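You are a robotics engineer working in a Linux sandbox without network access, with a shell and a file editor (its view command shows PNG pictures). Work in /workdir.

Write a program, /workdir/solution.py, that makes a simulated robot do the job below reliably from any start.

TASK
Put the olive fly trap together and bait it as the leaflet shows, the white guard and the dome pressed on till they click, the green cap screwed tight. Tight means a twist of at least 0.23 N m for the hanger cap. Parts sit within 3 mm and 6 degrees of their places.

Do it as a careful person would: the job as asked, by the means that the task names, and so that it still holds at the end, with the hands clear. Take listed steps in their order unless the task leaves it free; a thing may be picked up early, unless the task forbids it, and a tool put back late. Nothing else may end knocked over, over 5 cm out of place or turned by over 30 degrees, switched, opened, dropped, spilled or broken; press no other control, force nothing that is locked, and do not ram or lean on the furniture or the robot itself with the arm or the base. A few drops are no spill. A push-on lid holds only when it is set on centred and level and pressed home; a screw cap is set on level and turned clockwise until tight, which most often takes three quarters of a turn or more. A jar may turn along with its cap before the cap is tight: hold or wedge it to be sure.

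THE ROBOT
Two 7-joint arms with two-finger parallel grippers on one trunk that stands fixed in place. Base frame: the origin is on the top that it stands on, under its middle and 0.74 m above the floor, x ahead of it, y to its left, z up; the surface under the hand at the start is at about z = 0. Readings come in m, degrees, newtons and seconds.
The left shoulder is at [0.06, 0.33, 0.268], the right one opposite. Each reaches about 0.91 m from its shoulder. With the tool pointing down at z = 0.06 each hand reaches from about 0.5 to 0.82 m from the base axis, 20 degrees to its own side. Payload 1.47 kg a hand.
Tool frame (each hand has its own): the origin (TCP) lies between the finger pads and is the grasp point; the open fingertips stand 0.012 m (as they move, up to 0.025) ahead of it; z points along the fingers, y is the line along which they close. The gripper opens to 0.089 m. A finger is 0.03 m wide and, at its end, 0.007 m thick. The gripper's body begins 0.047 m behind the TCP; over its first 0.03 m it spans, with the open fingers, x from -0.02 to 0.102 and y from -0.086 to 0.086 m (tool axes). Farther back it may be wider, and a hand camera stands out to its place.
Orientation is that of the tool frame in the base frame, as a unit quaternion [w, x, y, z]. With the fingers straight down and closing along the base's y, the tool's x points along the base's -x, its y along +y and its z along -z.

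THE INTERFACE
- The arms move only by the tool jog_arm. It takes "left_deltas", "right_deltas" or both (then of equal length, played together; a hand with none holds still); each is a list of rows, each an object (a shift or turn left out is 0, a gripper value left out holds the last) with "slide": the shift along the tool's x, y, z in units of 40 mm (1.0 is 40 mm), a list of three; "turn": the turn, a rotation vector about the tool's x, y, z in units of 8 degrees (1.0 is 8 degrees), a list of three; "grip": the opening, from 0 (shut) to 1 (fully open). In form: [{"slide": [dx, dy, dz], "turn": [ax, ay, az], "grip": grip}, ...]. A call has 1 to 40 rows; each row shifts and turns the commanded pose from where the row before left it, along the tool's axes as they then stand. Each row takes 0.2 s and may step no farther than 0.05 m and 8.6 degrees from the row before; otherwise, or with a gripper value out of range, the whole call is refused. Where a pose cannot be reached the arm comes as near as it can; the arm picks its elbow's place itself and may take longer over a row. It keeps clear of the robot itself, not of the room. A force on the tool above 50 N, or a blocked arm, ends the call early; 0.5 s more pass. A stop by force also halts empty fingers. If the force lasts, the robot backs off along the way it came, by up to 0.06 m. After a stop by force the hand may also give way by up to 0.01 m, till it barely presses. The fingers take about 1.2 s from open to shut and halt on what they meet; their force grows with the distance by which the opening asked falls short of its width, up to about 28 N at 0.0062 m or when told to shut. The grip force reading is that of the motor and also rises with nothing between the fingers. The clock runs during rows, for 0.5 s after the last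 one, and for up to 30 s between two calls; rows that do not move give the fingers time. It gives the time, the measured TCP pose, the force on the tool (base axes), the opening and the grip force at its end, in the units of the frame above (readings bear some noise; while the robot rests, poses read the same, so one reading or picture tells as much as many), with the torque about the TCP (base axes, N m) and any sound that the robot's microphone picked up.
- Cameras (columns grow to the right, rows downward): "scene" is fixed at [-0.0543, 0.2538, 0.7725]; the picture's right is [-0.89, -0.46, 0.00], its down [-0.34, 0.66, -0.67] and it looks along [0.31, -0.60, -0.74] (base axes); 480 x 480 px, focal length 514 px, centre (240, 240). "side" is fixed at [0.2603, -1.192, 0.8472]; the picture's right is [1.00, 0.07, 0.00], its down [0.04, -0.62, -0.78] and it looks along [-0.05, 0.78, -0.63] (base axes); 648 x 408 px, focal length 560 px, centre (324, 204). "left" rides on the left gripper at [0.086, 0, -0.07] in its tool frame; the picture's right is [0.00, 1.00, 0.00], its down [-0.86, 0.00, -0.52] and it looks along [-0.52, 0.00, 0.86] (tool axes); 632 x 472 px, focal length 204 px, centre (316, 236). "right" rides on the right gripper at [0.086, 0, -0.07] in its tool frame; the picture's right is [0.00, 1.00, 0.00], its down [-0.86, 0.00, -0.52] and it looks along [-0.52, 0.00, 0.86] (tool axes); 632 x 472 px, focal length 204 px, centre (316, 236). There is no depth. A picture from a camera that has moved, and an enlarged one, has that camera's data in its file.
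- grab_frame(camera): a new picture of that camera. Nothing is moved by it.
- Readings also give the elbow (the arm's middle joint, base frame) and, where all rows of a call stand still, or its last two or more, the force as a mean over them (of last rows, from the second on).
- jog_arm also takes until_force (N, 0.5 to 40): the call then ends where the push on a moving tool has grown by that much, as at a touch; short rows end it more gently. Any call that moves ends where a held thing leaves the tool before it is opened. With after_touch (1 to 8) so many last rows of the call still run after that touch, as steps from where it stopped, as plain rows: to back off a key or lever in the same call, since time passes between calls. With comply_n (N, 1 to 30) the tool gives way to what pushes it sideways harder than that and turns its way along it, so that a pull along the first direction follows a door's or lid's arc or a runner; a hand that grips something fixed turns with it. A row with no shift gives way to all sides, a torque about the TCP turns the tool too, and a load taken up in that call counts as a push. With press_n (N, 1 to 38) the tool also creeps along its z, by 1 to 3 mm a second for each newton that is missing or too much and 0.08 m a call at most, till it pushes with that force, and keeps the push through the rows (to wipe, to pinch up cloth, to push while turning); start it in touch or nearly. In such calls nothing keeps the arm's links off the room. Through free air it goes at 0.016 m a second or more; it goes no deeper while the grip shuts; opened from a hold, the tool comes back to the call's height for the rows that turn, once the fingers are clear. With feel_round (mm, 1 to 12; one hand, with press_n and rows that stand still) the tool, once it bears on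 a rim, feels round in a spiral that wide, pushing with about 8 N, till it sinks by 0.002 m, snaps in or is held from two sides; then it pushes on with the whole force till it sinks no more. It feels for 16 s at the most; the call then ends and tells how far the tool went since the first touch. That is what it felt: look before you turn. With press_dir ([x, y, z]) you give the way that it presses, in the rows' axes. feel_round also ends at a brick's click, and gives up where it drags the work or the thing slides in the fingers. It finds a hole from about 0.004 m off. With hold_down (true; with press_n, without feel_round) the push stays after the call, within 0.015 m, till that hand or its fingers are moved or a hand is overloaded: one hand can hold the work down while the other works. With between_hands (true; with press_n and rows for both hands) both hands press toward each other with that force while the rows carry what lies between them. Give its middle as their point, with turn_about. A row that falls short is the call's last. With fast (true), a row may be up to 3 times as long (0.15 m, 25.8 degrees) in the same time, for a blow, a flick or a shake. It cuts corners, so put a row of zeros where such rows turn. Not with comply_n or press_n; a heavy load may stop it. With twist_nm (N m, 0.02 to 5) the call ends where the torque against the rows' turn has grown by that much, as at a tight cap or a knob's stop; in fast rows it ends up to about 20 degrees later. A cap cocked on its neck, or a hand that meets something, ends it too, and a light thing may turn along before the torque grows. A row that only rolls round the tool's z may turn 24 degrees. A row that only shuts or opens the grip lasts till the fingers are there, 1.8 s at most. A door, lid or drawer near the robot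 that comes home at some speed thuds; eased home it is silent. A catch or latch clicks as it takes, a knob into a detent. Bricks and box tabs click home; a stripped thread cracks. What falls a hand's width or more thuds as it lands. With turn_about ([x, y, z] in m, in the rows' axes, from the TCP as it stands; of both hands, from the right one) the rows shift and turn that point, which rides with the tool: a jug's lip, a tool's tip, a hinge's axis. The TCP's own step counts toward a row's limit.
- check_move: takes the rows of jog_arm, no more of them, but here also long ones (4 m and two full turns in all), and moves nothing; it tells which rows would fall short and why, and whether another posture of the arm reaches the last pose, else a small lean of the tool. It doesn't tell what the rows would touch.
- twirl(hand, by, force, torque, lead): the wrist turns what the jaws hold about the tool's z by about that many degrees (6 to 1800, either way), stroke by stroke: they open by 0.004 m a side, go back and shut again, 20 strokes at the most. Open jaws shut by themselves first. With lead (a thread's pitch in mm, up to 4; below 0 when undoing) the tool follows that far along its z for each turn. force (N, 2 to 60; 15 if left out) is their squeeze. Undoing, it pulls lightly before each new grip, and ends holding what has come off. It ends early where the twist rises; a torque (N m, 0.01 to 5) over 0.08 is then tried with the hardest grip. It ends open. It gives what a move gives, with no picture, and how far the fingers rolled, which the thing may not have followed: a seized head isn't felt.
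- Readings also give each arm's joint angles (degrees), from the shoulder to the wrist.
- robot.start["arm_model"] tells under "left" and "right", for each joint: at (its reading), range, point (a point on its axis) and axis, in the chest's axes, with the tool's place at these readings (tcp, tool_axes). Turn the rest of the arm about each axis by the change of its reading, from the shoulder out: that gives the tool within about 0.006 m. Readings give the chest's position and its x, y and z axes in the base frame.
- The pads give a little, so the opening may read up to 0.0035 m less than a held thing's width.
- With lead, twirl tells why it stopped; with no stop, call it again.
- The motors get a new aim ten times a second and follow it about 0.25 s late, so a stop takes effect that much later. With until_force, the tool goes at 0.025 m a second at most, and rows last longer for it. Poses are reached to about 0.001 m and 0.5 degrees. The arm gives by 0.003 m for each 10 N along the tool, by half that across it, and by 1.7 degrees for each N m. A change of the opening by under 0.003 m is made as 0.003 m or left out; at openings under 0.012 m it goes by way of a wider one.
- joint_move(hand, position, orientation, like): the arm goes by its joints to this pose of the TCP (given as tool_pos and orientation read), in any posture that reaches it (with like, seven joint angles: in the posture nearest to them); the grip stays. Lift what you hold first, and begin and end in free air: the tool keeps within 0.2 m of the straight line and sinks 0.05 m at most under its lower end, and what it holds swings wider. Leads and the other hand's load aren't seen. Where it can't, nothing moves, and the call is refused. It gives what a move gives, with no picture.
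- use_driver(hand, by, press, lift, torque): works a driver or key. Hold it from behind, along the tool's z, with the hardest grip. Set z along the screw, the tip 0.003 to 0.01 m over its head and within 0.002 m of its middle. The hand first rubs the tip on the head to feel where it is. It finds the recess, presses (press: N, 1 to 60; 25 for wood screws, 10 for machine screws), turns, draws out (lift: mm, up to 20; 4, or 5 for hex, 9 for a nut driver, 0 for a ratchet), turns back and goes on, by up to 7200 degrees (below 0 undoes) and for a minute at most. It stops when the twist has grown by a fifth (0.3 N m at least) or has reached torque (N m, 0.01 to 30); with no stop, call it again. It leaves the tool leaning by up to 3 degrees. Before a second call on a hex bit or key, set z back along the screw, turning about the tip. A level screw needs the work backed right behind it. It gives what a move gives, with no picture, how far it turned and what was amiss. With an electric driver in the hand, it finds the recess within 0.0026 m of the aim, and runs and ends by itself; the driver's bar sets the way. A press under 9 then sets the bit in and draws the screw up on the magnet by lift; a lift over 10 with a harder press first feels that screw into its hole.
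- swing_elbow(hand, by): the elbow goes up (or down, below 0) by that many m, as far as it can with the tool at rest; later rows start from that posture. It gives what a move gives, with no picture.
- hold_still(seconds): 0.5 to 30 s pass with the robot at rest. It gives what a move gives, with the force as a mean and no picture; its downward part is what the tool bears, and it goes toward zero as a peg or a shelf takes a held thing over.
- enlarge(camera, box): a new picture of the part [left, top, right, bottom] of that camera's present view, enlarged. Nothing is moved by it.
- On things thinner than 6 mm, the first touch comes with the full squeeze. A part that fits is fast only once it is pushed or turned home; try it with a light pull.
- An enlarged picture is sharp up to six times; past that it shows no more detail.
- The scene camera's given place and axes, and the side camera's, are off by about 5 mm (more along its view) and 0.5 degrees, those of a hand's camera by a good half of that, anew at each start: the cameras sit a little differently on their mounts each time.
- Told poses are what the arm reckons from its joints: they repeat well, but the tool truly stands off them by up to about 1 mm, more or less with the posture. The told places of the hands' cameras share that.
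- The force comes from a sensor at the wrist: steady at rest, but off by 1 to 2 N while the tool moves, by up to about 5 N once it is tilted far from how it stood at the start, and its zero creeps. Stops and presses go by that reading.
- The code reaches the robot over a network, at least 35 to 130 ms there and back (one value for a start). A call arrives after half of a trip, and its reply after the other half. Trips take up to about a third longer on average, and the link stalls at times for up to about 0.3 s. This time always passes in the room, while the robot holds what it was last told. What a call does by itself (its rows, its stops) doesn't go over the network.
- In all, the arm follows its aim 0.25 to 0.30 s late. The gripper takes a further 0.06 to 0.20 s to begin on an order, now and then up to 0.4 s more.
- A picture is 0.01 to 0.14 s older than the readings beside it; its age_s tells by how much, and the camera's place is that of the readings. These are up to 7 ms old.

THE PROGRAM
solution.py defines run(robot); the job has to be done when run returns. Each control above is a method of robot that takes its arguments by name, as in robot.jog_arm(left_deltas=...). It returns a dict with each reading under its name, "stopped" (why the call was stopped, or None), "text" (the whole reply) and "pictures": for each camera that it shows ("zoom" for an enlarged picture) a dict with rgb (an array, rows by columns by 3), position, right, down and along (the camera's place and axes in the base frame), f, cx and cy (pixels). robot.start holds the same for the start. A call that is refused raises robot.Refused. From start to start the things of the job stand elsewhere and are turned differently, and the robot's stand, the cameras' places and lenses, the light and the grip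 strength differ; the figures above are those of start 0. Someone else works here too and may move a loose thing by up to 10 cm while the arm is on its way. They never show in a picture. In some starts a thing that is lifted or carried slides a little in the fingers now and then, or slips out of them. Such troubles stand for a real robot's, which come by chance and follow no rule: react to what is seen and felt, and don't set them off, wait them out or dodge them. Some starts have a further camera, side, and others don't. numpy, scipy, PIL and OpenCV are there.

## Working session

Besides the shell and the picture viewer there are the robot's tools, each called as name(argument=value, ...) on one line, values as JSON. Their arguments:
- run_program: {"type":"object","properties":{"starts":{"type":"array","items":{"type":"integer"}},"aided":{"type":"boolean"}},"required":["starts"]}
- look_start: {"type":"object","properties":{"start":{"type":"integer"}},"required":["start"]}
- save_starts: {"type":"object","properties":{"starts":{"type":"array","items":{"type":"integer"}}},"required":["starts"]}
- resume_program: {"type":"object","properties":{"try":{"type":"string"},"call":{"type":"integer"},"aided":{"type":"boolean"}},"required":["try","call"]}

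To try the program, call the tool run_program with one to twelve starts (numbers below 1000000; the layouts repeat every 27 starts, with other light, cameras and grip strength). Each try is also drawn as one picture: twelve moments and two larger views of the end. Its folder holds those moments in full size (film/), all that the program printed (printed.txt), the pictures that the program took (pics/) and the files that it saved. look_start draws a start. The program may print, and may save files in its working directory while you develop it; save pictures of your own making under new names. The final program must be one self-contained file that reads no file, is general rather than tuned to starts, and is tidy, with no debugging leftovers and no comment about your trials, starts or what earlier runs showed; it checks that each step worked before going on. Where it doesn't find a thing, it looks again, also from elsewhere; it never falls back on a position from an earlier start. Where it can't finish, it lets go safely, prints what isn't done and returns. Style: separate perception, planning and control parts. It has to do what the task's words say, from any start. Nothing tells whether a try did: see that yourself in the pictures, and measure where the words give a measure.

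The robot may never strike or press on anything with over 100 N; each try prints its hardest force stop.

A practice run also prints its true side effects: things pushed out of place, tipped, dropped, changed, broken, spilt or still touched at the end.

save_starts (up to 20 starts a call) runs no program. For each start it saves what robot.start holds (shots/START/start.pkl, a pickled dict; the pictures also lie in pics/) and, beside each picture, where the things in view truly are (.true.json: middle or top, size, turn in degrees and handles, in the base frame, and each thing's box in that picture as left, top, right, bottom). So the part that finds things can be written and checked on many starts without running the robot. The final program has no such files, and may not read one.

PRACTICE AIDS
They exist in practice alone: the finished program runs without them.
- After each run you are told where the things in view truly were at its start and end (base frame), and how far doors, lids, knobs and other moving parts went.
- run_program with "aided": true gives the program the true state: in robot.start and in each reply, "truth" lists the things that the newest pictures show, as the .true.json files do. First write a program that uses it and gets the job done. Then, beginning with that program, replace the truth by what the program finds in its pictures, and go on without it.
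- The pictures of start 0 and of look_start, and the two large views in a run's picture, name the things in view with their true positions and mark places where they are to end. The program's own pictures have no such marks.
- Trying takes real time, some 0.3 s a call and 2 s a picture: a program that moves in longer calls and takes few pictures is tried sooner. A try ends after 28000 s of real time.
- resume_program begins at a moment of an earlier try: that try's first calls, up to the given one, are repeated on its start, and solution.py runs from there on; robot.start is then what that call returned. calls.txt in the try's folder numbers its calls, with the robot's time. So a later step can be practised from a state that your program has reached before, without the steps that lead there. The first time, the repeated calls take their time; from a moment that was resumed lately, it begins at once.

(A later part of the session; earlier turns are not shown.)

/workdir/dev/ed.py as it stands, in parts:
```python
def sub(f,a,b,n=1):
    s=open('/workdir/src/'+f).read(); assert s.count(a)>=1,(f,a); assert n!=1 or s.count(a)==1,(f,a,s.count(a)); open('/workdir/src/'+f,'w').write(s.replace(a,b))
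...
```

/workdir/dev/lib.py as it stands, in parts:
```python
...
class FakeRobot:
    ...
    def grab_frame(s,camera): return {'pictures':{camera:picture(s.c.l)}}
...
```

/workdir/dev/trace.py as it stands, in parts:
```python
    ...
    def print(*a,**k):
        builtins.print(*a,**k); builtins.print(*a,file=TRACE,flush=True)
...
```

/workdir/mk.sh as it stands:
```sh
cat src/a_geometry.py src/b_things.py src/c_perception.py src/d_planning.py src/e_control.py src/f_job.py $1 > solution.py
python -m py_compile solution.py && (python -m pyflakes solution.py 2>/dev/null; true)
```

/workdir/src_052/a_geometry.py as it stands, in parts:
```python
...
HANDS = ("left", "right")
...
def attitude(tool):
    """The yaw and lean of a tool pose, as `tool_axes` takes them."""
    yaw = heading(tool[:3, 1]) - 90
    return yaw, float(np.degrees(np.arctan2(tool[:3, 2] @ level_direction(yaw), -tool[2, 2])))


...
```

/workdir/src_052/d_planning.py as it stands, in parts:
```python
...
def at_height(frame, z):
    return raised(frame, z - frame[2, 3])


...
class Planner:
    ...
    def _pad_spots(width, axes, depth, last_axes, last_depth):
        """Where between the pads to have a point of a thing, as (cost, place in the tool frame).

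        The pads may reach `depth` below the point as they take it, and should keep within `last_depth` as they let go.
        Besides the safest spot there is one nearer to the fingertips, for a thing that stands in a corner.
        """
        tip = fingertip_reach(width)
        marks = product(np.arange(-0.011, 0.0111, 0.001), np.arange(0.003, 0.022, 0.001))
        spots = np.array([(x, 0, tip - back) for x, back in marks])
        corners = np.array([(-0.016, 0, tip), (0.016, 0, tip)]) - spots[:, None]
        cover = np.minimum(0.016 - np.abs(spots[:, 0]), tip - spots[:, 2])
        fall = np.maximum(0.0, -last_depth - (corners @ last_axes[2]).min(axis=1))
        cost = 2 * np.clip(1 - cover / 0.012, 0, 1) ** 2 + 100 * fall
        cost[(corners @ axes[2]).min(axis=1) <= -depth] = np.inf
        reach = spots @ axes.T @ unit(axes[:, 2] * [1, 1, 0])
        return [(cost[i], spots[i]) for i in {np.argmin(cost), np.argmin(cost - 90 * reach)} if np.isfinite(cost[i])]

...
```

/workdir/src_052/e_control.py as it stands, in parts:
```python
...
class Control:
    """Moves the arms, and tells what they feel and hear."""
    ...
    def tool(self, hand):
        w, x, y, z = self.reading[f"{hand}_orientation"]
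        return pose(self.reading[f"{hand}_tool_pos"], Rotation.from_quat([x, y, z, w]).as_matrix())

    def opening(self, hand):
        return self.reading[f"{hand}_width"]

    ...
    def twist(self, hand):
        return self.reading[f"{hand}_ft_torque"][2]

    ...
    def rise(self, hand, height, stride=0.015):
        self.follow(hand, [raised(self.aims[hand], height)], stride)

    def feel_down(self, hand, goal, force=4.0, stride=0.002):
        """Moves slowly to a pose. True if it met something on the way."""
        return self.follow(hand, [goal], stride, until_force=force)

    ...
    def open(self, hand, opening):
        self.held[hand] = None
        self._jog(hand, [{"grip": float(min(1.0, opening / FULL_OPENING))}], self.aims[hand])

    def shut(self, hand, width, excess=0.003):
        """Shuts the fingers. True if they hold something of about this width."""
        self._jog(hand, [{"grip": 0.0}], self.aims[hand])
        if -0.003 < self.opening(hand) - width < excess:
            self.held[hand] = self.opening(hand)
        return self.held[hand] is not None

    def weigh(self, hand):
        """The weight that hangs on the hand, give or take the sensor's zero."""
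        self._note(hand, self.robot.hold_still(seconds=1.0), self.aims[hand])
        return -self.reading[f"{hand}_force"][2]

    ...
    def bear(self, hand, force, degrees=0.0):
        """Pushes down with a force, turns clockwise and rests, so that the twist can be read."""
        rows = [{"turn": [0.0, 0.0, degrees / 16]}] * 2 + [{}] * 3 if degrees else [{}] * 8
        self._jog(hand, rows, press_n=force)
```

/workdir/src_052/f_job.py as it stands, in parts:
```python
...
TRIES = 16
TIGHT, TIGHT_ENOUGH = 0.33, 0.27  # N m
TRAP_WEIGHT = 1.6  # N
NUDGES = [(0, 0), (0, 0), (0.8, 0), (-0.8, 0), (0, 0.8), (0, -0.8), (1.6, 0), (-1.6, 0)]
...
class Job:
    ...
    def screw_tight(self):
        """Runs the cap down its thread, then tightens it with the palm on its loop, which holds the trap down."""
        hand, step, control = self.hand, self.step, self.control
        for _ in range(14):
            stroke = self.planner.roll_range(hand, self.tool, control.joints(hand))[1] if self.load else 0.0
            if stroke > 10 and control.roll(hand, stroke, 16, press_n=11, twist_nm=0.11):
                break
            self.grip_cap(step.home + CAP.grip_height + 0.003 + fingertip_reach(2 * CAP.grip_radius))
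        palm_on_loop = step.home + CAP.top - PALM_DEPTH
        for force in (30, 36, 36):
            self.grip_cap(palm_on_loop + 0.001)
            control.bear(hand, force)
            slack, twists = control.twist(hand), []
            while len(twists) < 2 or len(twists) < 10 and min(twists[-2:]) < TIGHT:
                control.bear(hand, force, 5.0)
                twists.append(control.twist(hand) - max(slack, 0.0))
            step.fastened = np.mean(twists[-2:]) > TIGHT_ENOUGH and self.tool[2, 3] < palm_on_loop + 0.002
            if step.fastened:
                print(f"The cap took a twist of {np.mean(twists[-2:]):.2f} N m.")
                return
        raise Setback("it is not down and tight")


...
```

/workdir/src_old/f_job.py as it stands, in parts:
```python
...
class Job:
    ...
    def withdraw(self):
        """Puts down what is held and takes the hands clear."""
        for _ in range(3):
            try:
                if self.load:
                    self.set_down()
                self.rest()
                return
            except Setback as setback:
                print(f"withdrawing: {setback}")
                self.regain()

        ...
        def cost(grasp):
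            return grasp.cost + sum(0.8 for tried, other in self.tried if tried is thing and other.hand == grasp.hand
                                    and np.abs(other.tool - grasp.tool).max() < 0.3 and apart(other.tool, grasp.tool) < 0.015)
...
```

```bash
cd /workdir && ls dev; for r in 051_start88 051_start89 051_start90 051_start67 051_start92 049_start61 049_start62 049_start63; do echo == $r; grep -m1 -A5 "refine base" runs/$r/trace.txt | cut -c1-235 | tail -5; done; for s in 15 16 17 19 25; do echo 052 $s; grep -n "left the tool\|thud" runs/052_start$s/calls.txt | cut -c1-200; done
```

```text
base0.py
base1.py
col.py
data.py
drop.py
e1.py
e10.py
e11.py
e2.py
e3.py
e4.py
e5.py
e6.py
e7.py
e8.py
e9.py
ed.py
lib.py
lib2.py
sim.py
trace.py
truth_eyes.py
x1.py
x2.py
== 051_start88
    73.8 l pick<take_something<bring    p[153.5, -140.0, 54.5] y-180 l 10 w52.9 F[-0.3, -0.1, -0.1] Tz0.00 q3 3 q6 41 q7 65  
    75.2 l shut<pick<take_something     p[153.6, -140.2, 54.4] y-180 l 10 w33.1 F[0.0, 0.2, -0.2] Tz0.01 q3 3 q6 41 q7 65  
    77.9 l set_down<bring<mount         p[219.4, -110.1, 69.1] y-180 l 10 w0.0 F[-0.2, 0.0, 0.1] Tz0.00 q3 1 q6 44 q7 57 stopped in row 5 (left hand): the held thing left the tool; the commanded pose is now the  
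tablet: it slipped out of the fingers
    79.7 l back_off<regain              p[232.1, -110.2, 138.4] y-180 l 10 w0.0 F[-0.5, -0.4, 0.2] Tz-0.01 q3 0 q6 55 q7 58  
== 051_start89
    70.6 l shut<pick<take_something     p[258.1, -256.6, 56.9] y-195 l 20 w32.8 F[0.2, 0.0, 0.3] Tz0.00 q3 1 q6 73 q7 45  
    73.2 l set_down<bring<mount         p[298.3, -184.1, 126.1] y-195 l 20 w0.0 F[-0.1, -0.1, -0.1] Tz-0.01 q3 -0 q6 76 q7 39 stopped in row 6 (left hand): the held thing left the tool; the commanded pose is now the  
tablet: it slipped out of the fingers
    74.9 l back_off<regain              p[321.3, -189.9, 191.6] y-195 l 20 w0.0 F[0.1, -0.1, -0.4] Tz0.00 q3 -0 q6 88 q7 40  
    75.9 l lift_to<back_off<regain      p[321.1, -189.7, 200.3] y-195 l 20 w0.0 F[-0.1, -0.3, 0.1] Tz-0.02 q3 -0 q6 89 q7 41  
== 051_start90
    69.8 l shut<pick<take_something     p[309.7, -259.9, 53.1] y-180 l -0 w33.1 F[0.0, -0.1, 0.4] Tz0.01 q3 1 q6 54 q7 68  
    76.0 l set_down<bring<mount         p[289.1, 180.4, 67.9] y-180 l  0 w33.1 F[-0.1, 0.1, -0.6] Tz0.00 q3 -12 q6 33 q7 38  
     #9 hold base -> same  
    78.7 l feel_down<release<set_down   p[289.9, 179.4, 53.2] y-180 l  0 w33.1 F[-0.1, 0.3, -0.1] Tz-0.01 q3 -12 q6 29 q7 38 stopped in row 10 (left hand): the force on the tool changed by as much as was asked; the  
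    79.8 l open<let_go<release          p[288.8, 179.6, 53.0] y-180 l -0 w46.4 F[0.0, -0.1, 0.4] Tz-0.01 q3 -12 q6 29 q7 38  
== 051_start67
    74.4 l shut<pick<take_something     p[229.8, -216.1, 57.3] y-180 l 20 w32.3 F[-0.5, -0.4, 0.6] Tz-0.03 q3 4 q6 59 q7 55  
    80.5 l set_down<bring<mount         p[306.9, 180.6, 72.6] y-180 l 20 w32.3 F[-0.7, -0.6, -0.1] Tz-0.04 q3 -13 q6 54 q7 19  
     #9 hold base -> same  
    83.5 l feel_down<release<set_down   p[307.2, 179.8, 57.1] y-180 l 20 w32.3 F[-0.7, -0.7, 0.5] Tz-0.05 q3 -13 q6 51 q7 18 stopped in row 10 (left hand): the force on the tool changed by as much as was asked; the  
    84.8 l open<let_go<release          p[307.2, 179.8, 57.0] y-180 l 20 w46.7 F[-0.5, -0.5, 0.5] Tz-0.03 q3 -13 q6 51 q7 18  
== 051_start92
    67.7 r shut<pick<take_something     p[217.8, -222.9, 57.0] y-150 l 20 w32.9 F[0.4, -0.2, 0.3] Tz-0.03 q3 -6 q6 53 q7 4  
    70.2 r set_down<bring<mount         p[308.0, -181.4, 72.1] y-150 l 20 w32.9 F[0.5, -0.1, -0.3] Tz-0.02 q3 -6 q6 56 q7 1  
     #9 hold base -> same  
    73.1 r feel_down<release<set_down   p[307.8, -181.3, 57.1] y-150 l 20 w32.9 F[0.3, -0.1, 0.2] Tz-0.02 q3 -6 q6 53 q7 0 stopped in row 10 (right hand): the force on the tool changed by as much as was asked; the 
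    74.5 r open<let_go<release          p[307.8, -181.4, 57.0] y-150 l 20 w46.8 F[0.4, 0.0, 0.3] Tz-0.02 q3 -6 q6 53 q7 0  
== 049_start61
    72.8 l shut<pick<take_something     p[148.0, -139.5, 61.3] y-180 l 10 w32.8 F[0.5, 0.4, 1.6] Tz0.02 q3 12 q6 41 q7 69  
    78.4 l set_down<bring<mount         p[304.1, 180.7, 76.3] y-180 l 10 w32.8 F[0.3, 0.1, -0.5] Tz0.02 q3 -7 q6 44 q7 25  
     #9 hold base -> same  
    81.3 l feel_down<release<set_down   p[304.3, 179.9, 60.9] y-180 l 10 w32.8 F[0.4, 0.4, 0.5] Tz0.03 q3 -7 q6 41 q7 25 stopped in row 10 (left hand): the force on the tool changed by as much as was asked; the  
    82.5 l open<let_go<release          p[304.3, 179.9, 60.8] y-180 l 10 w47.2 F[0.5, 0.3, 0.4] Tz0.03 q3 -7 q6 41 q7 25  
== 049_start62
    65.9 r shut<pick<take_something     p[254.7, -259.2, 60.5] y-165 l 10 w32.8 F[-0.3, 0.0, 0.8] Tz-0.02 q3 1 q6 45 q7 3  
    71.1 r set_down<bring<mount         p[342.4, 40.9, 80.1] y-165 l 10 w0.0 F[0.0, 0.3, 0.1] Tz0.00 q3 17 q6 51 q7 35 stopped in row 19 (right hand): the held thing left the tool; the commanded pose is now th 
tablet: it slipped out of the fingers
    72.7 r back_off<regain              p[353.9, 44.0, 148.8] y-165 l 10 w0.0 F[-0.2, 0.3, 0.2] Tz0.01 q3 18 q6 62 q7 34  
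    74.2 r lift_to<back_off<regain      p[354.1, 44.2, 200.4] y-165 l 10 w0.0 F[0.0, 0.2, 0.3] Tz0.01 q3 18 q6 70 q7 34  
== 049_start63
    75.2 l shut<pick<take_something     p[312.0, -259.5, 58.4] y-180 l -0 w32.8 F[-0.2, -0.1, 0.3] Tz0.00 q3 1 q6 54 q7 67  
    81.5 l set_down<bring<mount         p[291.0, 180.1, 72.5] y-180 l -0 w32.8 F[-0.1, 0.1, -0.3] Tz0.00 q3 -12 q6 34 q7 38  
     #9 hold base -> same  
    84.3 l feel_down<release<set_down   p[291.6, 179.8, 58.4] y-180 l  0 w32.8 F[-0.2, 0.2, 1.2] Tz0.01 q3 -12 q6 30 q7 38 stopped in row 10 (left hand): the force on the tool changed by as much as was asked; the  
    86.0 l open<let_go<release          p[291.6, 179.7, 58.4] y-180 l  0 w47.2 F[-0.4, 0.4, 0.3] Tz0.01 q3 -12 q6 30 q7 38  
052 15
052 16
052 17
052 19
052 25
```

View /workdir/runs/053_start46/film.png

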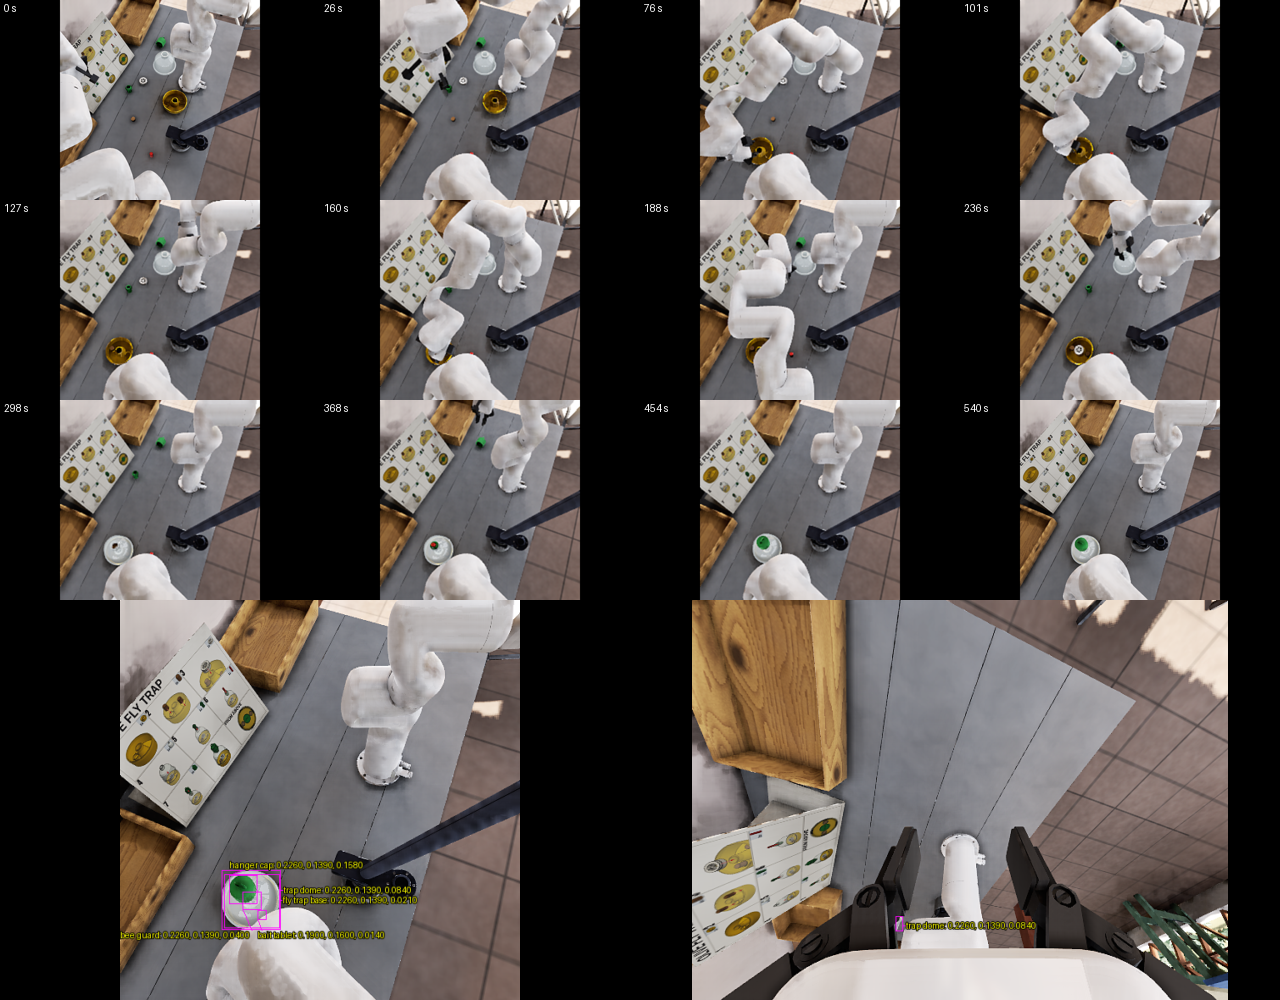

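```bash
cd /workdir && tail -22 runs/052_start16/calls.txt | tr '\n' ';'; cat > dev/undo.py <<'E'


def run(robot):
    c = Control(robot)
    hand = min(HANDS, key=lambda h: c.tool(h)[2, 3])
    print(hand, c.tool(hand)[:3, 3], c.opening(hand), c.twist(hand))
    c.open(hand, 0.062); c.rise(hand, 0.008); robot.hold_still(seconds=5); c.weigh(hand); print('free', c.twist(hand))
    c.feel_down(hand, at_height(c.tool(hand), 0.145)); print(c.shut(hand, 0.05))
    c.bear(hand, 36); print('pressed', c.twist(hand))
    for i in range(16):
        c.bear(hand, 36, -1.5); print(i, round(attitude(c.tool(hand))[0], 1), c.twist(hand))
E
```

```text
395 500.2 s jog_arm;396 501.1 s jog_arm;397 503.4 s jog_arm;398 505.5 s jog_arm;399 507.5 s jog_arm;400 509.7 s jog_arm;401 511.4 s jog_arm;402 513.0 s jog_arm;403 514.6 s jog_arm;404 516.3 s jog_arm;405 518.0 s jog_arm;406 519.6 s jog_arm;407 521.2 s jog_arm;408 522.9 s jog_arm;409 524.6 s jog_arm;410 526.2 s jog_arm;411 528.1 s jog_arm;412 530.5 s jog_arm;413 530.6 s enlarge;414 530.8 s check_move;415 531.9 s jog_arm;416 534.9 s joint_move;
```

```bash
cd /workdir && sh mk.sh dev/undo.py
```

```text
(no output)
```

resume_program(try="052_start16", call=410)

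```text
start 16: the program ran to its end; ended at 568 s after 23 calls; force stops 0; side effects: trap top is still touched; picture: runs/054_start16/film.png
truly, at the start (base frame, m): fly trap base middle [0.279, 0.217, 0.021], turned -96.0 degrees; bait tablet middle [0.199, 0.502, 0.01], turned 64.0 degrees; bait tablet middle [0.168, 0.151, 0.01], turned 119.0 degrees; lure cage middle [0.392, 0.362, 0.024], turned -7.0 degrees; scent lure middle [0.168, 0.216, 0.026], turned -101.0 degrees; bee guard middle [0.375, 0.004, 0.007], turned -3.0 degrees; trap dome middle [0.244, 0.026, 0.054], turned -109.0 degrees; hanger cap middle [0.407, 0.196, 0.025], turned -164.0 degrees; fly trap leaflet middle [0.564, 0.178, 0.133], turned -91.0 degrees; left harvest box middle [0.59, 0.64, 0.038], turned -92.0 degrees; right harvest box middle [0.59, -0.24, 0.038], turned -88.0 degrees
truly, at the end (base frame, m): fly trap base middle [0.303, 0.219, 0.021], turned 144.0 degrees; bait tablet middle [0.336, 0.195, 0.014], turned 126.0 degrees; bait tablet middle [0.27, 0.242, 0.014], turned 37.0 degrees; lure cage middle [0.303, 0.218, 0.128], turned -159.0 degrees; scent lure middle [0.303, 0.218, 0.134], turned 165.0 degrees; bee guard middle [0.303, 0.219, 0.04], turned -93.0 degrees; trap dome middle [0.303, 0.219, 0.084], turned 115.0 degrees; hanger cap middle [0.303, 0.219, 0.159], turned -79.0 degrees; fly trap leaflet middle [0.564, 0.178, 0.133], turned -91.0 degrees
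left [0.3019 0.2181 0.1433] 0.0501 0.36
free 0.01
True
pressed 0.03
0 -158.9 -0.13
1 -157.3 -0.22
2 -155.9 -0.19
3 -154.2 -0.13
4 -152.8 -0.08
5 -150.9 -0.08
6 -149.7 -0.07
7 -148.2 -0.06
8 -146.5 -0.06
9 -145.2 -0.04
10 -143.5 -0.04
11 -142.2 -0.06
12 -140.7 -0.05
13 -139.1 -0.06
14 -137.4 -0.06
15 -136.1 -0.06
```

```bash
cd /workdir && cat > dev/undo.py <<'E'


def run(robot):
    c = Control(robot)
    hand = min(HANDS, key=lambda h: c.tool(h)[2, 3])
    def rel():
        T = robot.grab_frame(camera='scene').get('truth')
        T = T['things'] if isinstance(T, dict) else T
        y = {t['name']: t['yaw'] for t in T}
        return y.get('hanger cap'), y.get('trap dome')
    def sweep(step, n, force):
        out = []
        for i in range(n):
            c.bear(hand, force, step); out.append('%.1f:%.2f' % (attitude(c.tool(hand))[0], c.twist(hand)) + (str(rel()) if i % 4 == 3 else ''))
        print(step, force, ' '.join(out))
    def regrip(force):
        c.open(hand, 0.062); c.rise(hand, 0.008); c.weigh(hand); f = c.twist(hand)
        c.feel_down(hand, at_height(c.tool(hand), 0.145)); c.shut(hand, 0.05); g = c.twist(hand)
        c.bear(hand, force); print('free', f, 'shut', g, 'pressed', c.twist(hand), rel())
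    print(c.twist(hand), rel())
    regrip(30); sweep(-0.6, 20, 30)
    regrip(30); sweep(0.6, 36, 30)
    regrip(38); sweep(2, 8, 38)
    regrip(38); sweep(-0.6, 28, 38)
E
sh mk.sh dev/undo.py
```

```text
(no output)
```

resume_program(try="052_start16", call=410, aided=true)

```text
start 16: the program ran to its end; ended at 719 s after 144 calls; force stops 0; side effects: trap top is still touched; picture: runs/055_start16/film.png
truly, at the start (base frame, m): fly trap base middle [0.279, 0.217, 0.021], turned -96.0 degrees; bait tablet middle [0.199, 0.502, 0.01], turned 64.0 degrees; bait tablet middle [0.168, 0.151, 0.01], turned 119.0 degrees; lure cage middle [0.392, 0.362, 0.024], turned -7.0 degrees; scent lure middle [0.168, 0.216, 0.026], turned -101.0 degrees; bee guard middle [0.375, 0.004, 0.007], turned -3.0 degrees; trap dome middle [0.244, 0.026, 0.054], turned -109.0 degrees; hanger cap middle [0.407, 0.196, 0.025], turned -164.0 degrees; fly trap leaflet middle [0.564, 0.178, 0.133], turned -91.0 degrees; left harvest box middle [0.59, 0.64, 0.038], turned -92.0 degrees; right harvest box middle [0.59, -0.24, 0.038], turned -88.0 degrees
truly, at the end (base frame, m): fly trap base middle [0.306, 0.217, 0.021], turned 129.0 degrees; bait tablet middle [0.332, 0.186, 0.014], turned 111.0 degrees; bait tablet middle [0.281, 0.249, 0.014], turned 23.0 degrees; bee guard middle [0.306, 0.217, 0.04], turned -107.0 degrees; trap dome middle [0.306, 0.217, 0.084], turned 100.0 degrees; hanger cap middle [0.306, 0.217, 0.159], turned -111.0 degrees; fly trap leaflet middle [0.564, 0.178, 0.133], turned -91.0 degrees
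0.36 (-101.0, 114.0)
free 0.01 shut 0.07 pressed 0.07 (-102.0, 114.0)
-0.6 30 -159.4:-0.08 -159.0:-0.18 -158.4:-0.16 -157.7:-0.16(-100.0, 114.0) -157.0:-0.16 -156.5:-0.13 -155.8:-0.14 -155.0:-0.13(-98.0, 114.0) -154.8:-0.08 -154.2:-0.10 -153.5:-0.09 -152.8:-0.07(-95.0, 114.0) -152.5:-0.06 -151.8:-0.06 -151.0:-0.05 -150.2:-0.06(-93.0, 114.0) -150.0:-0.06 -149.2:-0.05 -148.7:-0.05 -148.1:-0.05(-91.0, 114.0)
free 0.01 shut 0.02 pressed 0.0 (-90.0, 115.0)
0.6 30 -148.4:0.04 -148.8:0.06 -149.1:0.05 -149.9:0.07(-92.0, 114.0) -150.7:0.08 -151.0:0.08 -151.8:0.10 -152.5:0.10(-95.0, 114.0) -152.9:0.10 -153.4:0.13 -154.0:0.14 -154.6:0.21(-97.0, 114.0) -155.5:0.19 -155.8:0.16 -156.6:0.21 -156.9:0.17(-99.0, 114.0) -157.5:0.22 -158.1:0.24 -158.8:0.24 -159.4:0.25(-102.0, 113.0) -160.1:0.24 -160.7:0.26 -161.2:0.30 -161.8:0.30(-104.0, 112.0) -162.3:0.32 -162.9:0.34 -163.4:0.34 -163.9:0.34(-106.0, 111.0) -164.4:0.35 -164.9:0.39 -165.5:0.46 -166.6:0.38(-109.0, 110.0) -167.0:0.39 -167.4:0.35 -167.9:0.41 -168.8:0.43(-111.0, 110.0)
free 0.0 shut 0.04 pressed 0.04 (-112.0, 109.0)
2 38 -170.9:0.39 -172.5:0.42 -174.5:0.44 -176.3:0.50(-119.0, 104.0) -178.4:0.53 -180.5:0.50 -182.3:0.47 -184.2:0.52(-126.0, 98.0)
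free 0.01 shut 0.12 pressed 0.11 (-127.0, 98.0)
-0.6 38 -185.5:-0.09 -185.0:-0.20 -184.5:-0.22 -183.9:-0.27(-125.0, 98.0) -183.3:-0.28 -182.8:-0.22 -182.2:-0.25 -181.6:-0.27(-123.0, 98.0) -180.8:-0.37 -180.2:-0.23 -179.8:-0.20 -179.2:-0.27(-121.0, 99.0) -178.3:-0.24 -177.8:-0.20 -177.3:-0.19 -176.8:-0.25(-118.0, 99.0) -176.2:-0.22 -175.3:-0.27 -174.7:-0.23 -174.2:-0.18(-116.0, 100.0) -173.7:-0.18 -173.2:-0.21 -172.1:-0.20 -171.6:-0.17(-113.0, 100.0) -171.2:-0.16 -170.4:-0.13 -169.8:-0.12 -169.2:-0.12(-111.0, 100.0)
```

```bash
cd /workdir && cat > /tmp/e.py <<'E'
exec(open('dev/ed.py').read())
sub('f_job.py','TIGHT, TIGHT_ENOUGH = 0.33, 0.27  # N m','TIGHT, TIGHT_ENOUGH = 0.41, 0.32  # N m')
sub('f_job.py','TRAP_WEIGHT = 1.6  # N','TRAP_WEIGHT, HOLD_DOWN = 1.6, 37  # N')
sub('f_job.py','for force in (30, 36, 36):','for _ in range(3):')
sub('f_job.py','control.bear(hand, force)','control.bear(hand, HOLD_DOWN)')
sub('f_job.py','control.bear(hand, force, 5.0)','control.bear(hand, HOLD_DOWN, 5.0)')
sub('d_planning.py','** 2 + 100 * fall\n        cost[(corners','** 2 + 100 * fall + 5 * np.abs(spots[:, 0])\n        cost[(corners')
E
python /tmp/e.py; find runs/053_start47 -name "*true*" | head -3; cat > dev/endtruth.py <<'E'


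def run(robot):
    for camera in ('scene', 'left', 'right'):
        T = robot.grab_frame(camera=camera).get('truth')
        for t in T['things'] if isinstance(T, dict) else T:
            if 'lure' in t['name'] or 'cap' in t['name'] or 'dome' in t['name']: print(camera, {k: v for k, v in t.items() if k != 'box'})
        break
E
sh mk.sh dev/endtruth.py; tail -3 runs/053_start47/calls.txt
```

```text
403 554.1 s jog_arm
404 556.6 s joint_move
405 559.8 s joint_move
```

resume_program(try="053_start47", call=405, aided=true)

```text
start 47: the program ran to its end; ended at 560 s after 1 calls; force stops 0; side effects: none; picture: runs/056_start47/film.png
truly, at the start (base frame, m): fly trap base middle [0.258, 0.141, 0.021], turned -42.0 degrees; bait tablet middle [0.389, 0.295, 0.01], turned 109.0 degrees; bait tablet middle [0.274, 0.466, 0.01], turned -139.0 degrees; lure cage middle [0.127, 0.26, 0.024], turned 111.0 degrees; scent lure middle [0.396, 0.167, 0.026], turned 70.0 degrees; bee guard middle [0.253, 0.293, 0.007], turned -176.0 degrees; trap dome middle [0.163, -0.054, 0.054], turned -100.0 degrees; hanger cap middle [0.318, -0.192, 0.025], turned 75.0 degrees; right harvest box middle [0.59, -0.34, 0.038], turned -88.0 degrees; left harvest box middle [0.59, 0.54, 0.038], turned -92.0 degrees
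truly, at the end (base frame, m): fly trap base middle [0.266, 0.159, 0.021], turned -93.0 degrees; bait tablet middle [0.267, 0.199, 0.014], turned 149.0 degrees; bait tablet middle [0.263, 0.119, 0.014], turned 166.0 degrees; lure cage middle [0.265, 0.159, 0.128], turned 163.0 degrees; scent lure middle [0.263, 0.16, 0.134], turned -74.0 degrees; bee guard middle [0.266, 0.159, 0.04], turned -153.0 degrees; trap dome middle [0.266, 0.159, 0.084], turned 117.0 degrees; hanger cap middle [0.266, 0.159, 0.159], turned -113.0 degrees
scene {'name': 'lure cage', 'centre': [0.265, 0.159, 0.128], 'size': [0.036, 0.036, 0.047], 'yaw': 163.0, 'tilt': 0, 'foot_top_z': [0.104, 0.151]}
scene {'name': 'scent lure', 'centre': [0.263, 0.16, 0.134], 'size': [0.016, 0.016, 0.052], 'yaw': -74.0, 'tilt': 0, 'foot_top_z': [0.108, 0.16]}
scene {'name': 'trap dome', 'centre': [0.266, 0.159, 0.084], 'size': [0.136, 0.136, 0.108], 'yaw': 117.0, 'tilt': 0, 'foot_top_z': [0.03, 0.138]}
scene {'name': 'hanger cap', 'centre': [0.266, 0.159, 0.159], 'size': [0.05, 0.05, 0.065], 'yaw': -113.0, 'tilt': 0, 'foot_top_z': [0.126, 0.191]}
```

```bash
cd /workdir && sh mk.sh && cp solution.py sol_057.py && cp -r src src_057 && diff sol_052.py solution.py; awk 'length>120' solution.py | wc -l
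```

```text
1433c1433
<         cost = 2 * np.clip(1 - cover / 0.012, 0, 1) ** 2 + 100 * fall
---
>         cost = 2 * np.clip(1 - cover / 0.012, 0, 1) ** 2 + 100 * fall + 5 * np.abs(spots[:, 0])
1767,1768c1767,1768
< TIGHT, TIGHT_ENOUGH = 0.33, 0.27  # N m
< TRAP_WEIGHT = 1.6  # N
---
> TIGHT, TIGHT_ENOUGH = 0.41, 0.32  # N m
> TRAP_WEIGHT, HOLD_DOWN = 1.6, 37  # N
2257c2257
<         for force in (30, 36, 36):
---
>         for _ in range(3):
2259c2259
<             control.bear(hand, force)
---
>             control.bear(hand, HOLD_DOWN)
2262c2262
<                 control.bear(hand, force, 5.0)
---
>                 control.bear(hand, HOLD_DOWN, 5.0)
0
```

run_program(starts=[1000,1001,1002,1003,1004,1005,1006,1007,1008,1009,1010,1015])

```text
start 1000: the program ran to its end; ended at 471 s after 344 calls; force stops 0; side effects: none; picture: runs/057_start1000/film.png
truly, at the start (base frame, m): fly trap base middle [0.356, 0.278, 0.021], turned -134.0 degrees; bait tablet middle [0.233, 0.265, 0.01], turned -92.0 degrees; bait tablet middle [0.306, 0.483, 0.01], turned 102.0 degrees; lure cage middle [0.359, 0.535, 0.024], turned 123.0 degrees; scent lure middle [0.234, 0.152, 0.026], turned 109.0 degrees; bee guard middle [0.334, 0.125, 0.007], turned 169.0 degrees; trap dome middle [0.126, 0.118, 0.054], turned -176.0 degrees; hanger cap middle [0.266, -0.22, 0.025], turned 12.0 degrees; fly trap leaflet middle [0.59, 0.181, 0.133], turned -84.0 degrees; left harvest box middle [0.59, 0.64, 0.038], turned -92.0 degrees; right harvest box middle [0.59, -0.24, 0.038], turned -88.0 degrees
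truly, at the end (base frame, m): fly trap base middle [0.371, 0.281, 0.021], turned 163.0 degrees; bait tablet middle [0.332, 0.292, 0.014], turned 176.0 degrees; bait tablet middle [0.41, 0.27, 0.014], turned -5.0 degrees; lure cage middle [0.372, 0.281, 0.128], turned 29.0 degrees; scent lure middle [0.371, 0.282, 0.134], turned -49.0 degrees; bee guard middle [0.371, 0.281, 0.04], turned 16.0 degrees; trap dome middle [0.371, 0.281, 0.084], turned 151.0 degrees; hanger cap middle [0.371, 0.281, 0.159], turned 179.0 degrees
bee guard: it is not where it was
bee guard: it is not where it was
The cap took a twist of 0.49 N m.
The trap is put together and baited.

start 1001: the program ran to its end; ended at 507 s after 387 calls; force stops 0; side effects: none; picture: runs/057_start1001/film.png
truly, at the start (base frame, m): fly trap base middle [0.213, -0.051, 0.021], turned 149.0 degrees; bait tablet middle [0.055, -0.231, 0.01], turned -179.0 degrees; bait tablet middle [0.442, 0.183, 0.01], turned -138.0 degrees; lure cage middle [0.292, 0.18, 0.024], turned -49.0 degrees; scent lure middle [0.385, -0.045, 0.026], turned 142.0 degrees; bee guard middle [0.344, 0.048, 0.007], turned 87.0 degrees; trap dome middle [0.277, -0.249, 0.054], turned -74.0 degrees; hanger cap middle [0.234, -0.416, 0.025], turned -145.0 degrees; left harvest box middle [0.59, 0.34, 0.038], turned -92.0 degrees; fly trap leaflet middle [0.564, -0.119, 0.133], turned -90.0 degrees
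truly, at the end (base frame, m): fly trap base middle [0.217, -0.061, 0.021], turned 117.0 degrees; bait tablet middle [0.234, -0.097, 0.014], turned 140.0 degrees; bait tablet middle [0.198, -0.024, 0.014], turned -170.0 degrees; lure cage middle [0.216, -0.06, 0.128], turned -125.0 degrees; scent lure middle [0.215, -0.06, 0.134], turned 87.0 degrees; bee guard middle [0.217, -0.061, 0.04], turned 85.0 degrees; trap dome middle [0.217, -0.061, 0.084], turned -106.0 degrees; hanger cap middle [0.217, -0.061, 0.158], turned -85.0 degrees; filter head middle [0.32, 0.903, 0.015], turned 0.0 degrees
tablet: it slipped out of the fingers
The cap took a twist of 0.47 N m.
The trap is put together and baited.

start 1002: the program ran to its end; ended at 454 s after 345 calls; force stops 0; side effects: none; picture: runs/057_start1002/film.png
truly, at the start (base frame, m): fly trap base middle [0.284, 0.044, 0.021], turned -174.0 degrees; bait tablet middle [0.392, -0.047, 0.01], turned -161.0 degrees; bait tablet middle [0.159, -0.112, 0.01], turned 118.0 degrees; lure cage middle [0.156, 0.096, 0.024], turned -170.0 degrees; scent lure middle [0.213, -0.052, 0.026], turned -45.0 degrees; bee guard middle [0.252, 0.174, 0.007], turned -153.0 degrees; trap dome middle [0.221, -0.323, 0.054], turned -17.0 degrees; hanger cap middle [0.084, -0.078, 0.025], turned -73.0 degrees; fly trap leaflet middle [0.556, 0.014, 0.133], turned -90.0 degrees; right harvest box middle [0.59, -0.44, 0.038], turned -88.0 degrees
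truly, at the end (base frame, m): fly trap base middle [0.296, 0.04, 0.021], turned 100.0 degrees; bait tablet middle [0.303, 0.001, 0.014], turned 16.0 degrees; bait tablet middle [0.289, 0.079, 0.014], turned 112.0 degrees; lure cage middle [0.296, 0.04, 0.128], turned 45.0 degrees; scent lure middle [0.297, 0.04, 0.134], turned -97.0 degrees; bee guard middle [0.296, 0.04, 0.04], turned 77.0 degrees; trap dome middle [0.296, 0.04, 0.084], turned -67.0 degrees; hanger cap middle [0.296, 0.04, 0.158], turned -17.0 degrees
dome: it slipped out of the fingers
The cap took a twist of 0.51 N m.
The trap is put together and baited.

start 1003: the program ran to its end; ended at 465 s after 351 calls; force stops 0; side effects: none; picture: runs/057_start1003/film.png
truly, at the start (base frame, m): fly trap base middle [0.226, -0.081, 0.021], turned 178.0 degrees; bait tablet middle [0.388, -0.102, 0.01], turned 7.0 degrees; bait tablet middle [0.205, 0.099, 0.01], turned -21.0 degrees; lure cage middle [0.149, -0.272, 0.024], turned 3.0 degrees; scent lure middle [0.116, -0.001, 0.026], turned 35.0 degrees; bee guard middle [0.319, 0.046, 0.007], turned 92.0 degrees; trap dome middle [0.317, -0.281, 0.054], turned -80.0 degrees; hanger cap middle [0.367, -0.486, 0.025], turned -163.0 degrees; fly trap leaflet middle [0.556, -0.213, 0.133], turned -83.0 degrees; left harvest box middle [0.59, 0.24, 0.038], turned -92.0 degrees; right harvest box middle [0.59, -0.64, 0.038], turned -88.0 degrees
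truly, at the end (base frame, m): fly trap base middle [0.231, -0.09, 0.021], turned 157.0 degrees; bait tablet middle [0.194, -0.074, 0.014], turned 89.0 degrees; bait tablet middle [0.269, -0.105, 0.014], turned -180.0 degrees; lure cage middle [0.232, -0.089, 0.128], turned 12.0 degrees; scent lure middle [0.231, -0.089, 0.134], turned -71.0 degrees; bee guard middle [0.231, -0.09, 0.04], turned 130.0 degrees; trap dome middle [0.231, -0.09, 0.084], turned -152.0 degrees; hanger cap middle [0.231, -0.09, 0.158], turned 105.0 degrees; filter head middle [0.32, 0.803, 0.015], turned 0.0 degrees; drain plate middle [0.15, 0.889, 0.006], turned 0.0 degrees; feed plate middle [0.33, 0.889, 0.006], turned 0.0 degrees
dome: it is not where it was
dome: it slipped out of the fingers
The cap took a twist of 0.47 N m.
The trap is put together and baited.

start 1004: the program ran to its end; ended at 427 s after 330 calls; force stops 0; side effects: none; picture: runs/057_start1004/film.png
truly, at the start (base frame, m): fly trap base middle [0.189, 0.013, 0.021], turned 173.0 degrees; bait tablet middle [0.179, 0.145, 0.01], turned 30.0 degrees; bait tablet middle [0.419, 0.224, 0.01], turned -7.0 degrees; lure cage middle [0.229, 0.317, 0.024], turned 8.0 degrees; scent lure middle [0.308, 0.187, 0.026], turned -68.0 degrees; bee guard middle [0.381, 0.064, 0.007], turned 107.0 degrees; trap dome middle [0.295, -0.208, 0.054], turned 154.0 degrees; hanger cap middle [0.258, -0.379, 0.025], turned -148.0 degrees; fly trap leaflet middle [0.598, -0.001, 0.133], turned -94.0 degrees; left harvest box middle [0.59, 0.44, 0.038], turned -92.0 degrees
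truly, at the end (base frame, m): fly trap base middle [0.195, 0.0, 0.021], turned 133.0 degrees; bait tablet middle [0.224, -0.029, 0.014], turned -93.0 degrees; bait tablet middle [0.168, 0.03, 0.014], turned -128.0 degrees; lure cage middle [0.196, 0.001, 0.128], turned -10.0 degrees; scent lure middle [0.196, 0.001, 0.134], turned -74.0 degrees; bee guard middle [0.195, 0.0, 0.04], turned 113.0 degrees; trap dome middle [0.195, 0.0, 0.084], turned 144.0 degrees; hanger cap middle [0.195, 0.0, 0.159], turned 29.0 degrees
The cap took a twist of 0.44 N m.
The trap is put together and baited.

start 1005: the program ran to its end; ended at 565 s after 425 calls; force stops 0; side effects: none; picture: runs/057_start1005/film.png
truly, at the start (base frame, m): fly trap base middle [0.22, 0.171, 0.021], turned 89.0 degrees; bait tablet middle [0.108, 0.147, 0.01], turned 102.0 degrees; bait tablet middle [0.272, 0.363, 0.01], turned -136.0 degrees; lure cage middle [0.104, 0.2, 0.024], turned -43.0 degrees; scent lure middle [0.052, 0.198, 0.026], turned 141.0 degrees; bee guard middle [0.208, 0.373, 0.007], turned 72.0 degrees; trap dome middle [0.158, -0.024, 0.054], turned -10.0 degrees; hanger cap middle [0.169, -0.184, 0.025], turned -5.0 degrees; fly trap leaflet middle [0.545, 0.144, 0.133], turned -94.0 degrees; left harvest box middle [0.54, 0.59, 0.038], turned -92.0 degrees; right harvest box middle [0.54, -0.29, 0.038], turned -88.0 degrees
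truly, at the end (base frame, m): fly trap base middle [0.293, 0.183, 0.021], turned 52.0 degrees; bait tablet middle [0.317, 0.215, 0.014], turned 19.0 degrees; bait tablet middle [0.268, 0.152, 0.014], turned -59.0 degrees; lure cage middle [0.292, 0.182, 0.128], turned -98.0 degrees; scent lure middle [0.292, 0.182, 0.134], turned 84.0 degrees; bee guard middle [0.293, 0.183, 0.04], turned 139.0 degrees; trap dome middle [0.293, 0.183, 0.084], turned -141.0 degrees; hanger cap middle [0.293, 0.183, 0.158], turned -171.0 degrees
tablet: it is not where it was
hanger cap: things are not where they were
The cap took a twist of 0.51 N m.
The trap is put together and baited.

start 1006: the program ran to its end; ended at 510 s after 456 calls; force stops 0; side effects: none; picture: runs/057_start1006/film.png
truly, at the start (base frame, m): fly trap base middle [0.155, -0.14, 0.021], turned 43.0 degrees; bait tablet middle [0.4, -0.019, 0.01], turned -114.0 degrees; bait tablet middle [0.334, -0.188, 0.01], turned -118.0 degrees; lure cage middle [0.197, 0.031, 0.024], turned -167.0 degrees; scent lure middle [0.132, -0.008, 0.026], turned -114.0 degrees; bee guard middle [0.369, -0.311, 0.007], turned -92.0 degrees; trap dome middle [0.207, -0.447, 0.054], turned -112.0 degrees; hanger cap middle [0.377, -0.538, 0.025], turned -77.0 degrees; fly trap leaflet middle [0.569, -0.265, 0.133], turned -82.0 degrees; left harvest box middle [0.59, 0.19, 0.038], turned -92.0 degrees; right harvest box middle [0.59, -0.69, 0.038], turned -88.0 degrees
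truly, at the end (base frame, m): fly trap base middle [0.229, -0.124, 0.021], turned -11.0 degrees; bait tablet middle [0.27, -0.132, 0.014], turned 131.0 degrees; bait tablet middle [0.191, -0.117, 0.014], turned 50.0 degrees; lure cage middle [0.23, -0.124, 0.128], turned 19.0 degrees; scent lure middle [0.231, -0.124, 0.134], turned 113.0 degrees; bee guard middle [0.229, -0.124, 0.04], turned -161.0 degrees; trap dome middle [0.229, -0.124, 0.084], turned -76.0 degrees; hanger cap middle [0.229, -0.124, 0.159], turned 16.0 degrees
The cap took a twist of 0.42 N m.
The trap is put together and baited.

start 1007: the program ran to its end; ended at 464 s after 337 calls; force stops 0; side effects: none; picture: runs/057_start1007/film.png
truly, at the start (base frame, m): fly trap base middle [0.262, -0.257, 0.021], turned -92.0 degrees; bait tablet middle [0.225, -0.142, 0.01], turned 160.0 degrees; bait tablet middle [0.208, -0.06, 0.01], turned 101.0 degrees; lure cage middle [0.388, -0.165, 0.024], turned 156.0 degrees; scent lure middle [0.458, -0.109, 0.026], turned -51.0 degrees; bee guard middle [0.114, -0.229, 0.007], turned -130.0 degrees; trap dome middle [0.241, -0.438, 0.054], turned 86.0 degrees; hanger cap middle [0.428, -0.436, 0.025], turned 132.0 degrees; fly trap leaflet middle [0.597, -0.274, 0.133], turned -90.0 degrees; right harvest box middle [0.59, -0.69, 0.038], turned -88.0 degrees
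truly, at the end (base frame, m): fly trap base middle [0.327, 0.163, 0.021], turned -139.0 degrees; bait tablet middle [0.297, 0.137, 0.014], turned 35.0 degrees; bait tablet middle [0.357, 0.19, 0.014], turned 145.0 degrees; lure cage middle [0.327, 0.164, 0.128], turned 132.0 degrees; scent lure middle [0.326, 0.164, 0.134], turned -73.0 degrees; bee guard middle [0.327, 0.163, 0.04], turned -179.0 degrees; trap dome middle [0.327, 0.163, 0.084], turned 8.0 degrees; hanger cap middle [0.327, 0.163, 0.158], turned -50.0 degrees; filter head middle [0.32, 0.753, 0.015], turned 0.0 degrees; feed plate middle [0.33, 0.839, 0.006], turned 0.0 degrees
The cap took a twist of 0.45 N m.
The trap is put together and baited.

start 1008: the program ran to its end; ended at 482 s after 350 calls; force stops 0; side effects: none; picture: runs/057_start1008/film.png
truly, at the start (base frame, m): fly trap base middle [0.301, -0.26, 0.021], turned 179.0 degrees; bait tablet middle [0.129, -0.133, 0.01], turned -98.0 degrees; bait tablet middle [0.14, -0.22, 0.01], turned -49.0 degrees; lure cage middle [0.283, -0.097, 0.024], turned -121.0 degrees; scent lure middle [0.254, -0.17, 0.026], turned 94.0 degrees; bee guard middle [0.2, -0.08, 0.007], turned -66.0 degrees; trap dome middle [0.261, -0.426, 0.054], turned -4.0 degrees; hanger cap middle [0.202, -0.624, 0.025], turned 16.0 degrees; fly trap leaflet middle [0.524, -0.256, 0.133], turned -84.0 degrees; left harvest box middle [0.54, 0.19, 0.038], turned -92.0 degrees; right harvest box middle [0.54, -0.69, 0.038], turned -88.0 degrees
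truly, at the end (base frame, m): fly trap base middle [0.259, 0.126, 0.021], turned 152.0 degrees; bait tablet middle [0.222, 0.144, 0.014], turned -108.0 degrees; bait tablet middle [0.294, 0.107, 0.014], turned 44.0 degrees; lure cage middle [0.259, 0.126, 0.128], turned -119.0 degrees; scent lure middle [0.26, 0.126, 0.134], turned 73.0 degrees; bee guard middle [0.259, 0.126, 0.04], turned -1.0 degrees; trap dome middle [0.259, 0.126, 0.084], turned 17.0 degrees; hanger cap middle [0.259, 0.126, 0.158], turned -25.0 degrees; filter head middle [0.27, 0.753, 0.015], turned 0.0 degrees
dome: it is not where it was
dome: things are not where they were
The cap took a twist of 0.45 N m.
The trap is put together and baited.

start 1009: the program ran to its end; ended at 485 s after 358 calls; force stops 0; side effects: none; picture: runs/057_start1009/film.png
truly, at the start (base frame, m): fly trap base middle [0.18, 0.084, 0.021], turned 52.0 degrees; bait tablet middle [0.239, 0.355, 0.01], turned 111.0 degrees; bait tablet middle [0.24, 0.274, 0.01], turned 15.0 degrees; lure cage middle [0.382, 0.461, 0.024], turned 66.0 degrees; scent lure middle [0.32, 0.224, 0.026], turned -105.0 degrees; bee guard middle [0.322, 0.139, 0.007], turned 171.0 degrees; trap dome middle [0.365, -0.113, 0.054], turned -23.0 degrees; hanger cap middle [0.21, -0.294, 0.025], turned 39.0 degrees; fly trap leaflet middle [0.614, 0.111, 0.133], turned -89.0 degrees; left harvest box middle [0.59, 0.54, 0.038], turned -92.0 degrees; right harvest box middle [0.59, -0.34, 0.038], turned -88.0 degrees
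truly, at the end (base frame, m): fly trap base middle [0.186, 0.068, 0.021], turned 11.0 degrees; bait tablet middle [0.147, 0.06, 0.014], turned 122.0 degrees; bait tablet middle [0.225, 0.077, 0.014], turned 25.0 degrees; lure cage middle [0.186, 0.068, 0.128], turned -21.0 degrees; scent lure middle [0.186, 0.067, 0.134], turned -99.0 degrees; bee guard middle [0.186, 0.068, 0.04], turned 115.0 degrees; trap dome middle [0.186, 0.068, 0.084], turned 56.0 degrees; hanger cap middle [0.186, 0.068, 0.158], turned -127.0 degrees
tablet: it is not where it was
The cap took a twist of 0.49 N m.
The trap is put together and baited.

start 1010: the program ran to its end; ended at 479 s after 355 calls; force stops 0; side effects: none; picture: runs/057_start1010/film.png
truly, at the start (base frame, m): fly trap base middle [0.221, -0.221, 0.021], turned -32.0 degrees; bait tablet middle [0.198, 0.027, 0.01], turned 140.0 degrees; bait tablet middle [0.03, -0.089, 0.01], turned -89.0 degrees; lure cage middle [0.067, 0.1, 0.024], turned -48.0 degrees; scent lure middle [0.199, -0.095, 0.026], turned 85.0 degrees; bee guard middle [0.052, -0.179, 0.007], turned -113.0 degrees; trap dome middle [0.282, -0.415, 0.054], turned 104.0 degrees; hanger cap middle [0.018, -0.462, 0.025], turned -121.0 degrees; fly trap leaflet middle [0.554, -0.131, 0.133], turned -93.0 degrees; right harvest box middle [0.54, -0.59, 0.038], turned -88.0 degrees; left harvest box middle [0.54, 0.29, 0.038], turned -92.0 degrees
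truly, at the end (base frame, m): fly trap base middle [0.325, -0.173, 0.021], turned -115.0 degrees; bait tablet middle [0.341, -0.137, 0.014], turned 84.0 degrees; bait tablet middle [0.307, -0.21, 0.014], turned 141.0 degrees; lure cage middle [0.324, -0.173, 0.128], turned -147.0 degrees; scent lure middle [0.325, -0.172, 0.134], turned 61.0 degrees; bee guard middle [0.325, -0.173, 0.04], turned 13.0 degrees; trap dome middle [0.325, -0.173, 0.084], turned -9.0 degrees; hanger cap middle [0.325, -0.173, 0.158], turned -52.0 degrees; filter head middle [0.27, 0.853, 0.015], turned 0.0 degrees
The cap took a twist of 0.47 N m.
The trap is put together and baited.

start 1015: the program ran to its end; ended at 436 s after 325 calls; force stops 0; side effects: none; picture: runs/057_start1015/film.png
truly, at the start (base frame, m): fly trap base middle [0.279, 0.217, 0.021], turned -96.0 degrees; bait tablet middle [0.199, 0.502, 0.01], turned 64.0 degrees; bait tablet middle [0.168, 0.151, 0.01], turned 119.0 degrees; lure cage middle [0.392, 0.363, 0.024], turned -7.0 degrees; scent lure middle [0.168, 0.216, 0.026], turned -101.0 degrees; bee guard middle [0.375, 0.004, 0.007], turned -3.0 degrees; trap dome middle [0.244, 0.026, 0.054], turned -109.0 degrees; hanger cap middle [0.407, 0.196, 0.025], turned -164.0 degrees; fly trap leaflet middle [0.564, 0.178, 0.133], turned -91.0 degrees; left harvest box middle [0.59, 0.64, 0.038], turned -92.0 degrees; right harvest box middle [0.59, -0.24, 0.038], turned -88.0 degrees
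truly, at the end (base frame, m): fly trap base middle [0.289, 0.219, 0.021], turned -167.0 degrees; bait tablet middle [0.328, 0.228, 0.014], turned -148.0 degrees; bait tablet middle [0.25, 0.209, 0.014], turned 88.0 degrees; lure cage middle [0.288, 0.219, 0.128], turned -64.0 degrees; scent lure middle [0.288, 0.219, 0.134], turned 157.0 degrees; bee guard middle [0.289, 0.219, 0.04], turned -103.0 degrees; trap dome middle [0.289, 0.219, 0.084], turned 151.0 degrees; hanger cap middle [0.289, 0.219, 0.158], turned -54.0 degrees
The cap took a twist of 0.51 N m.
The trap is put together and baited.
```

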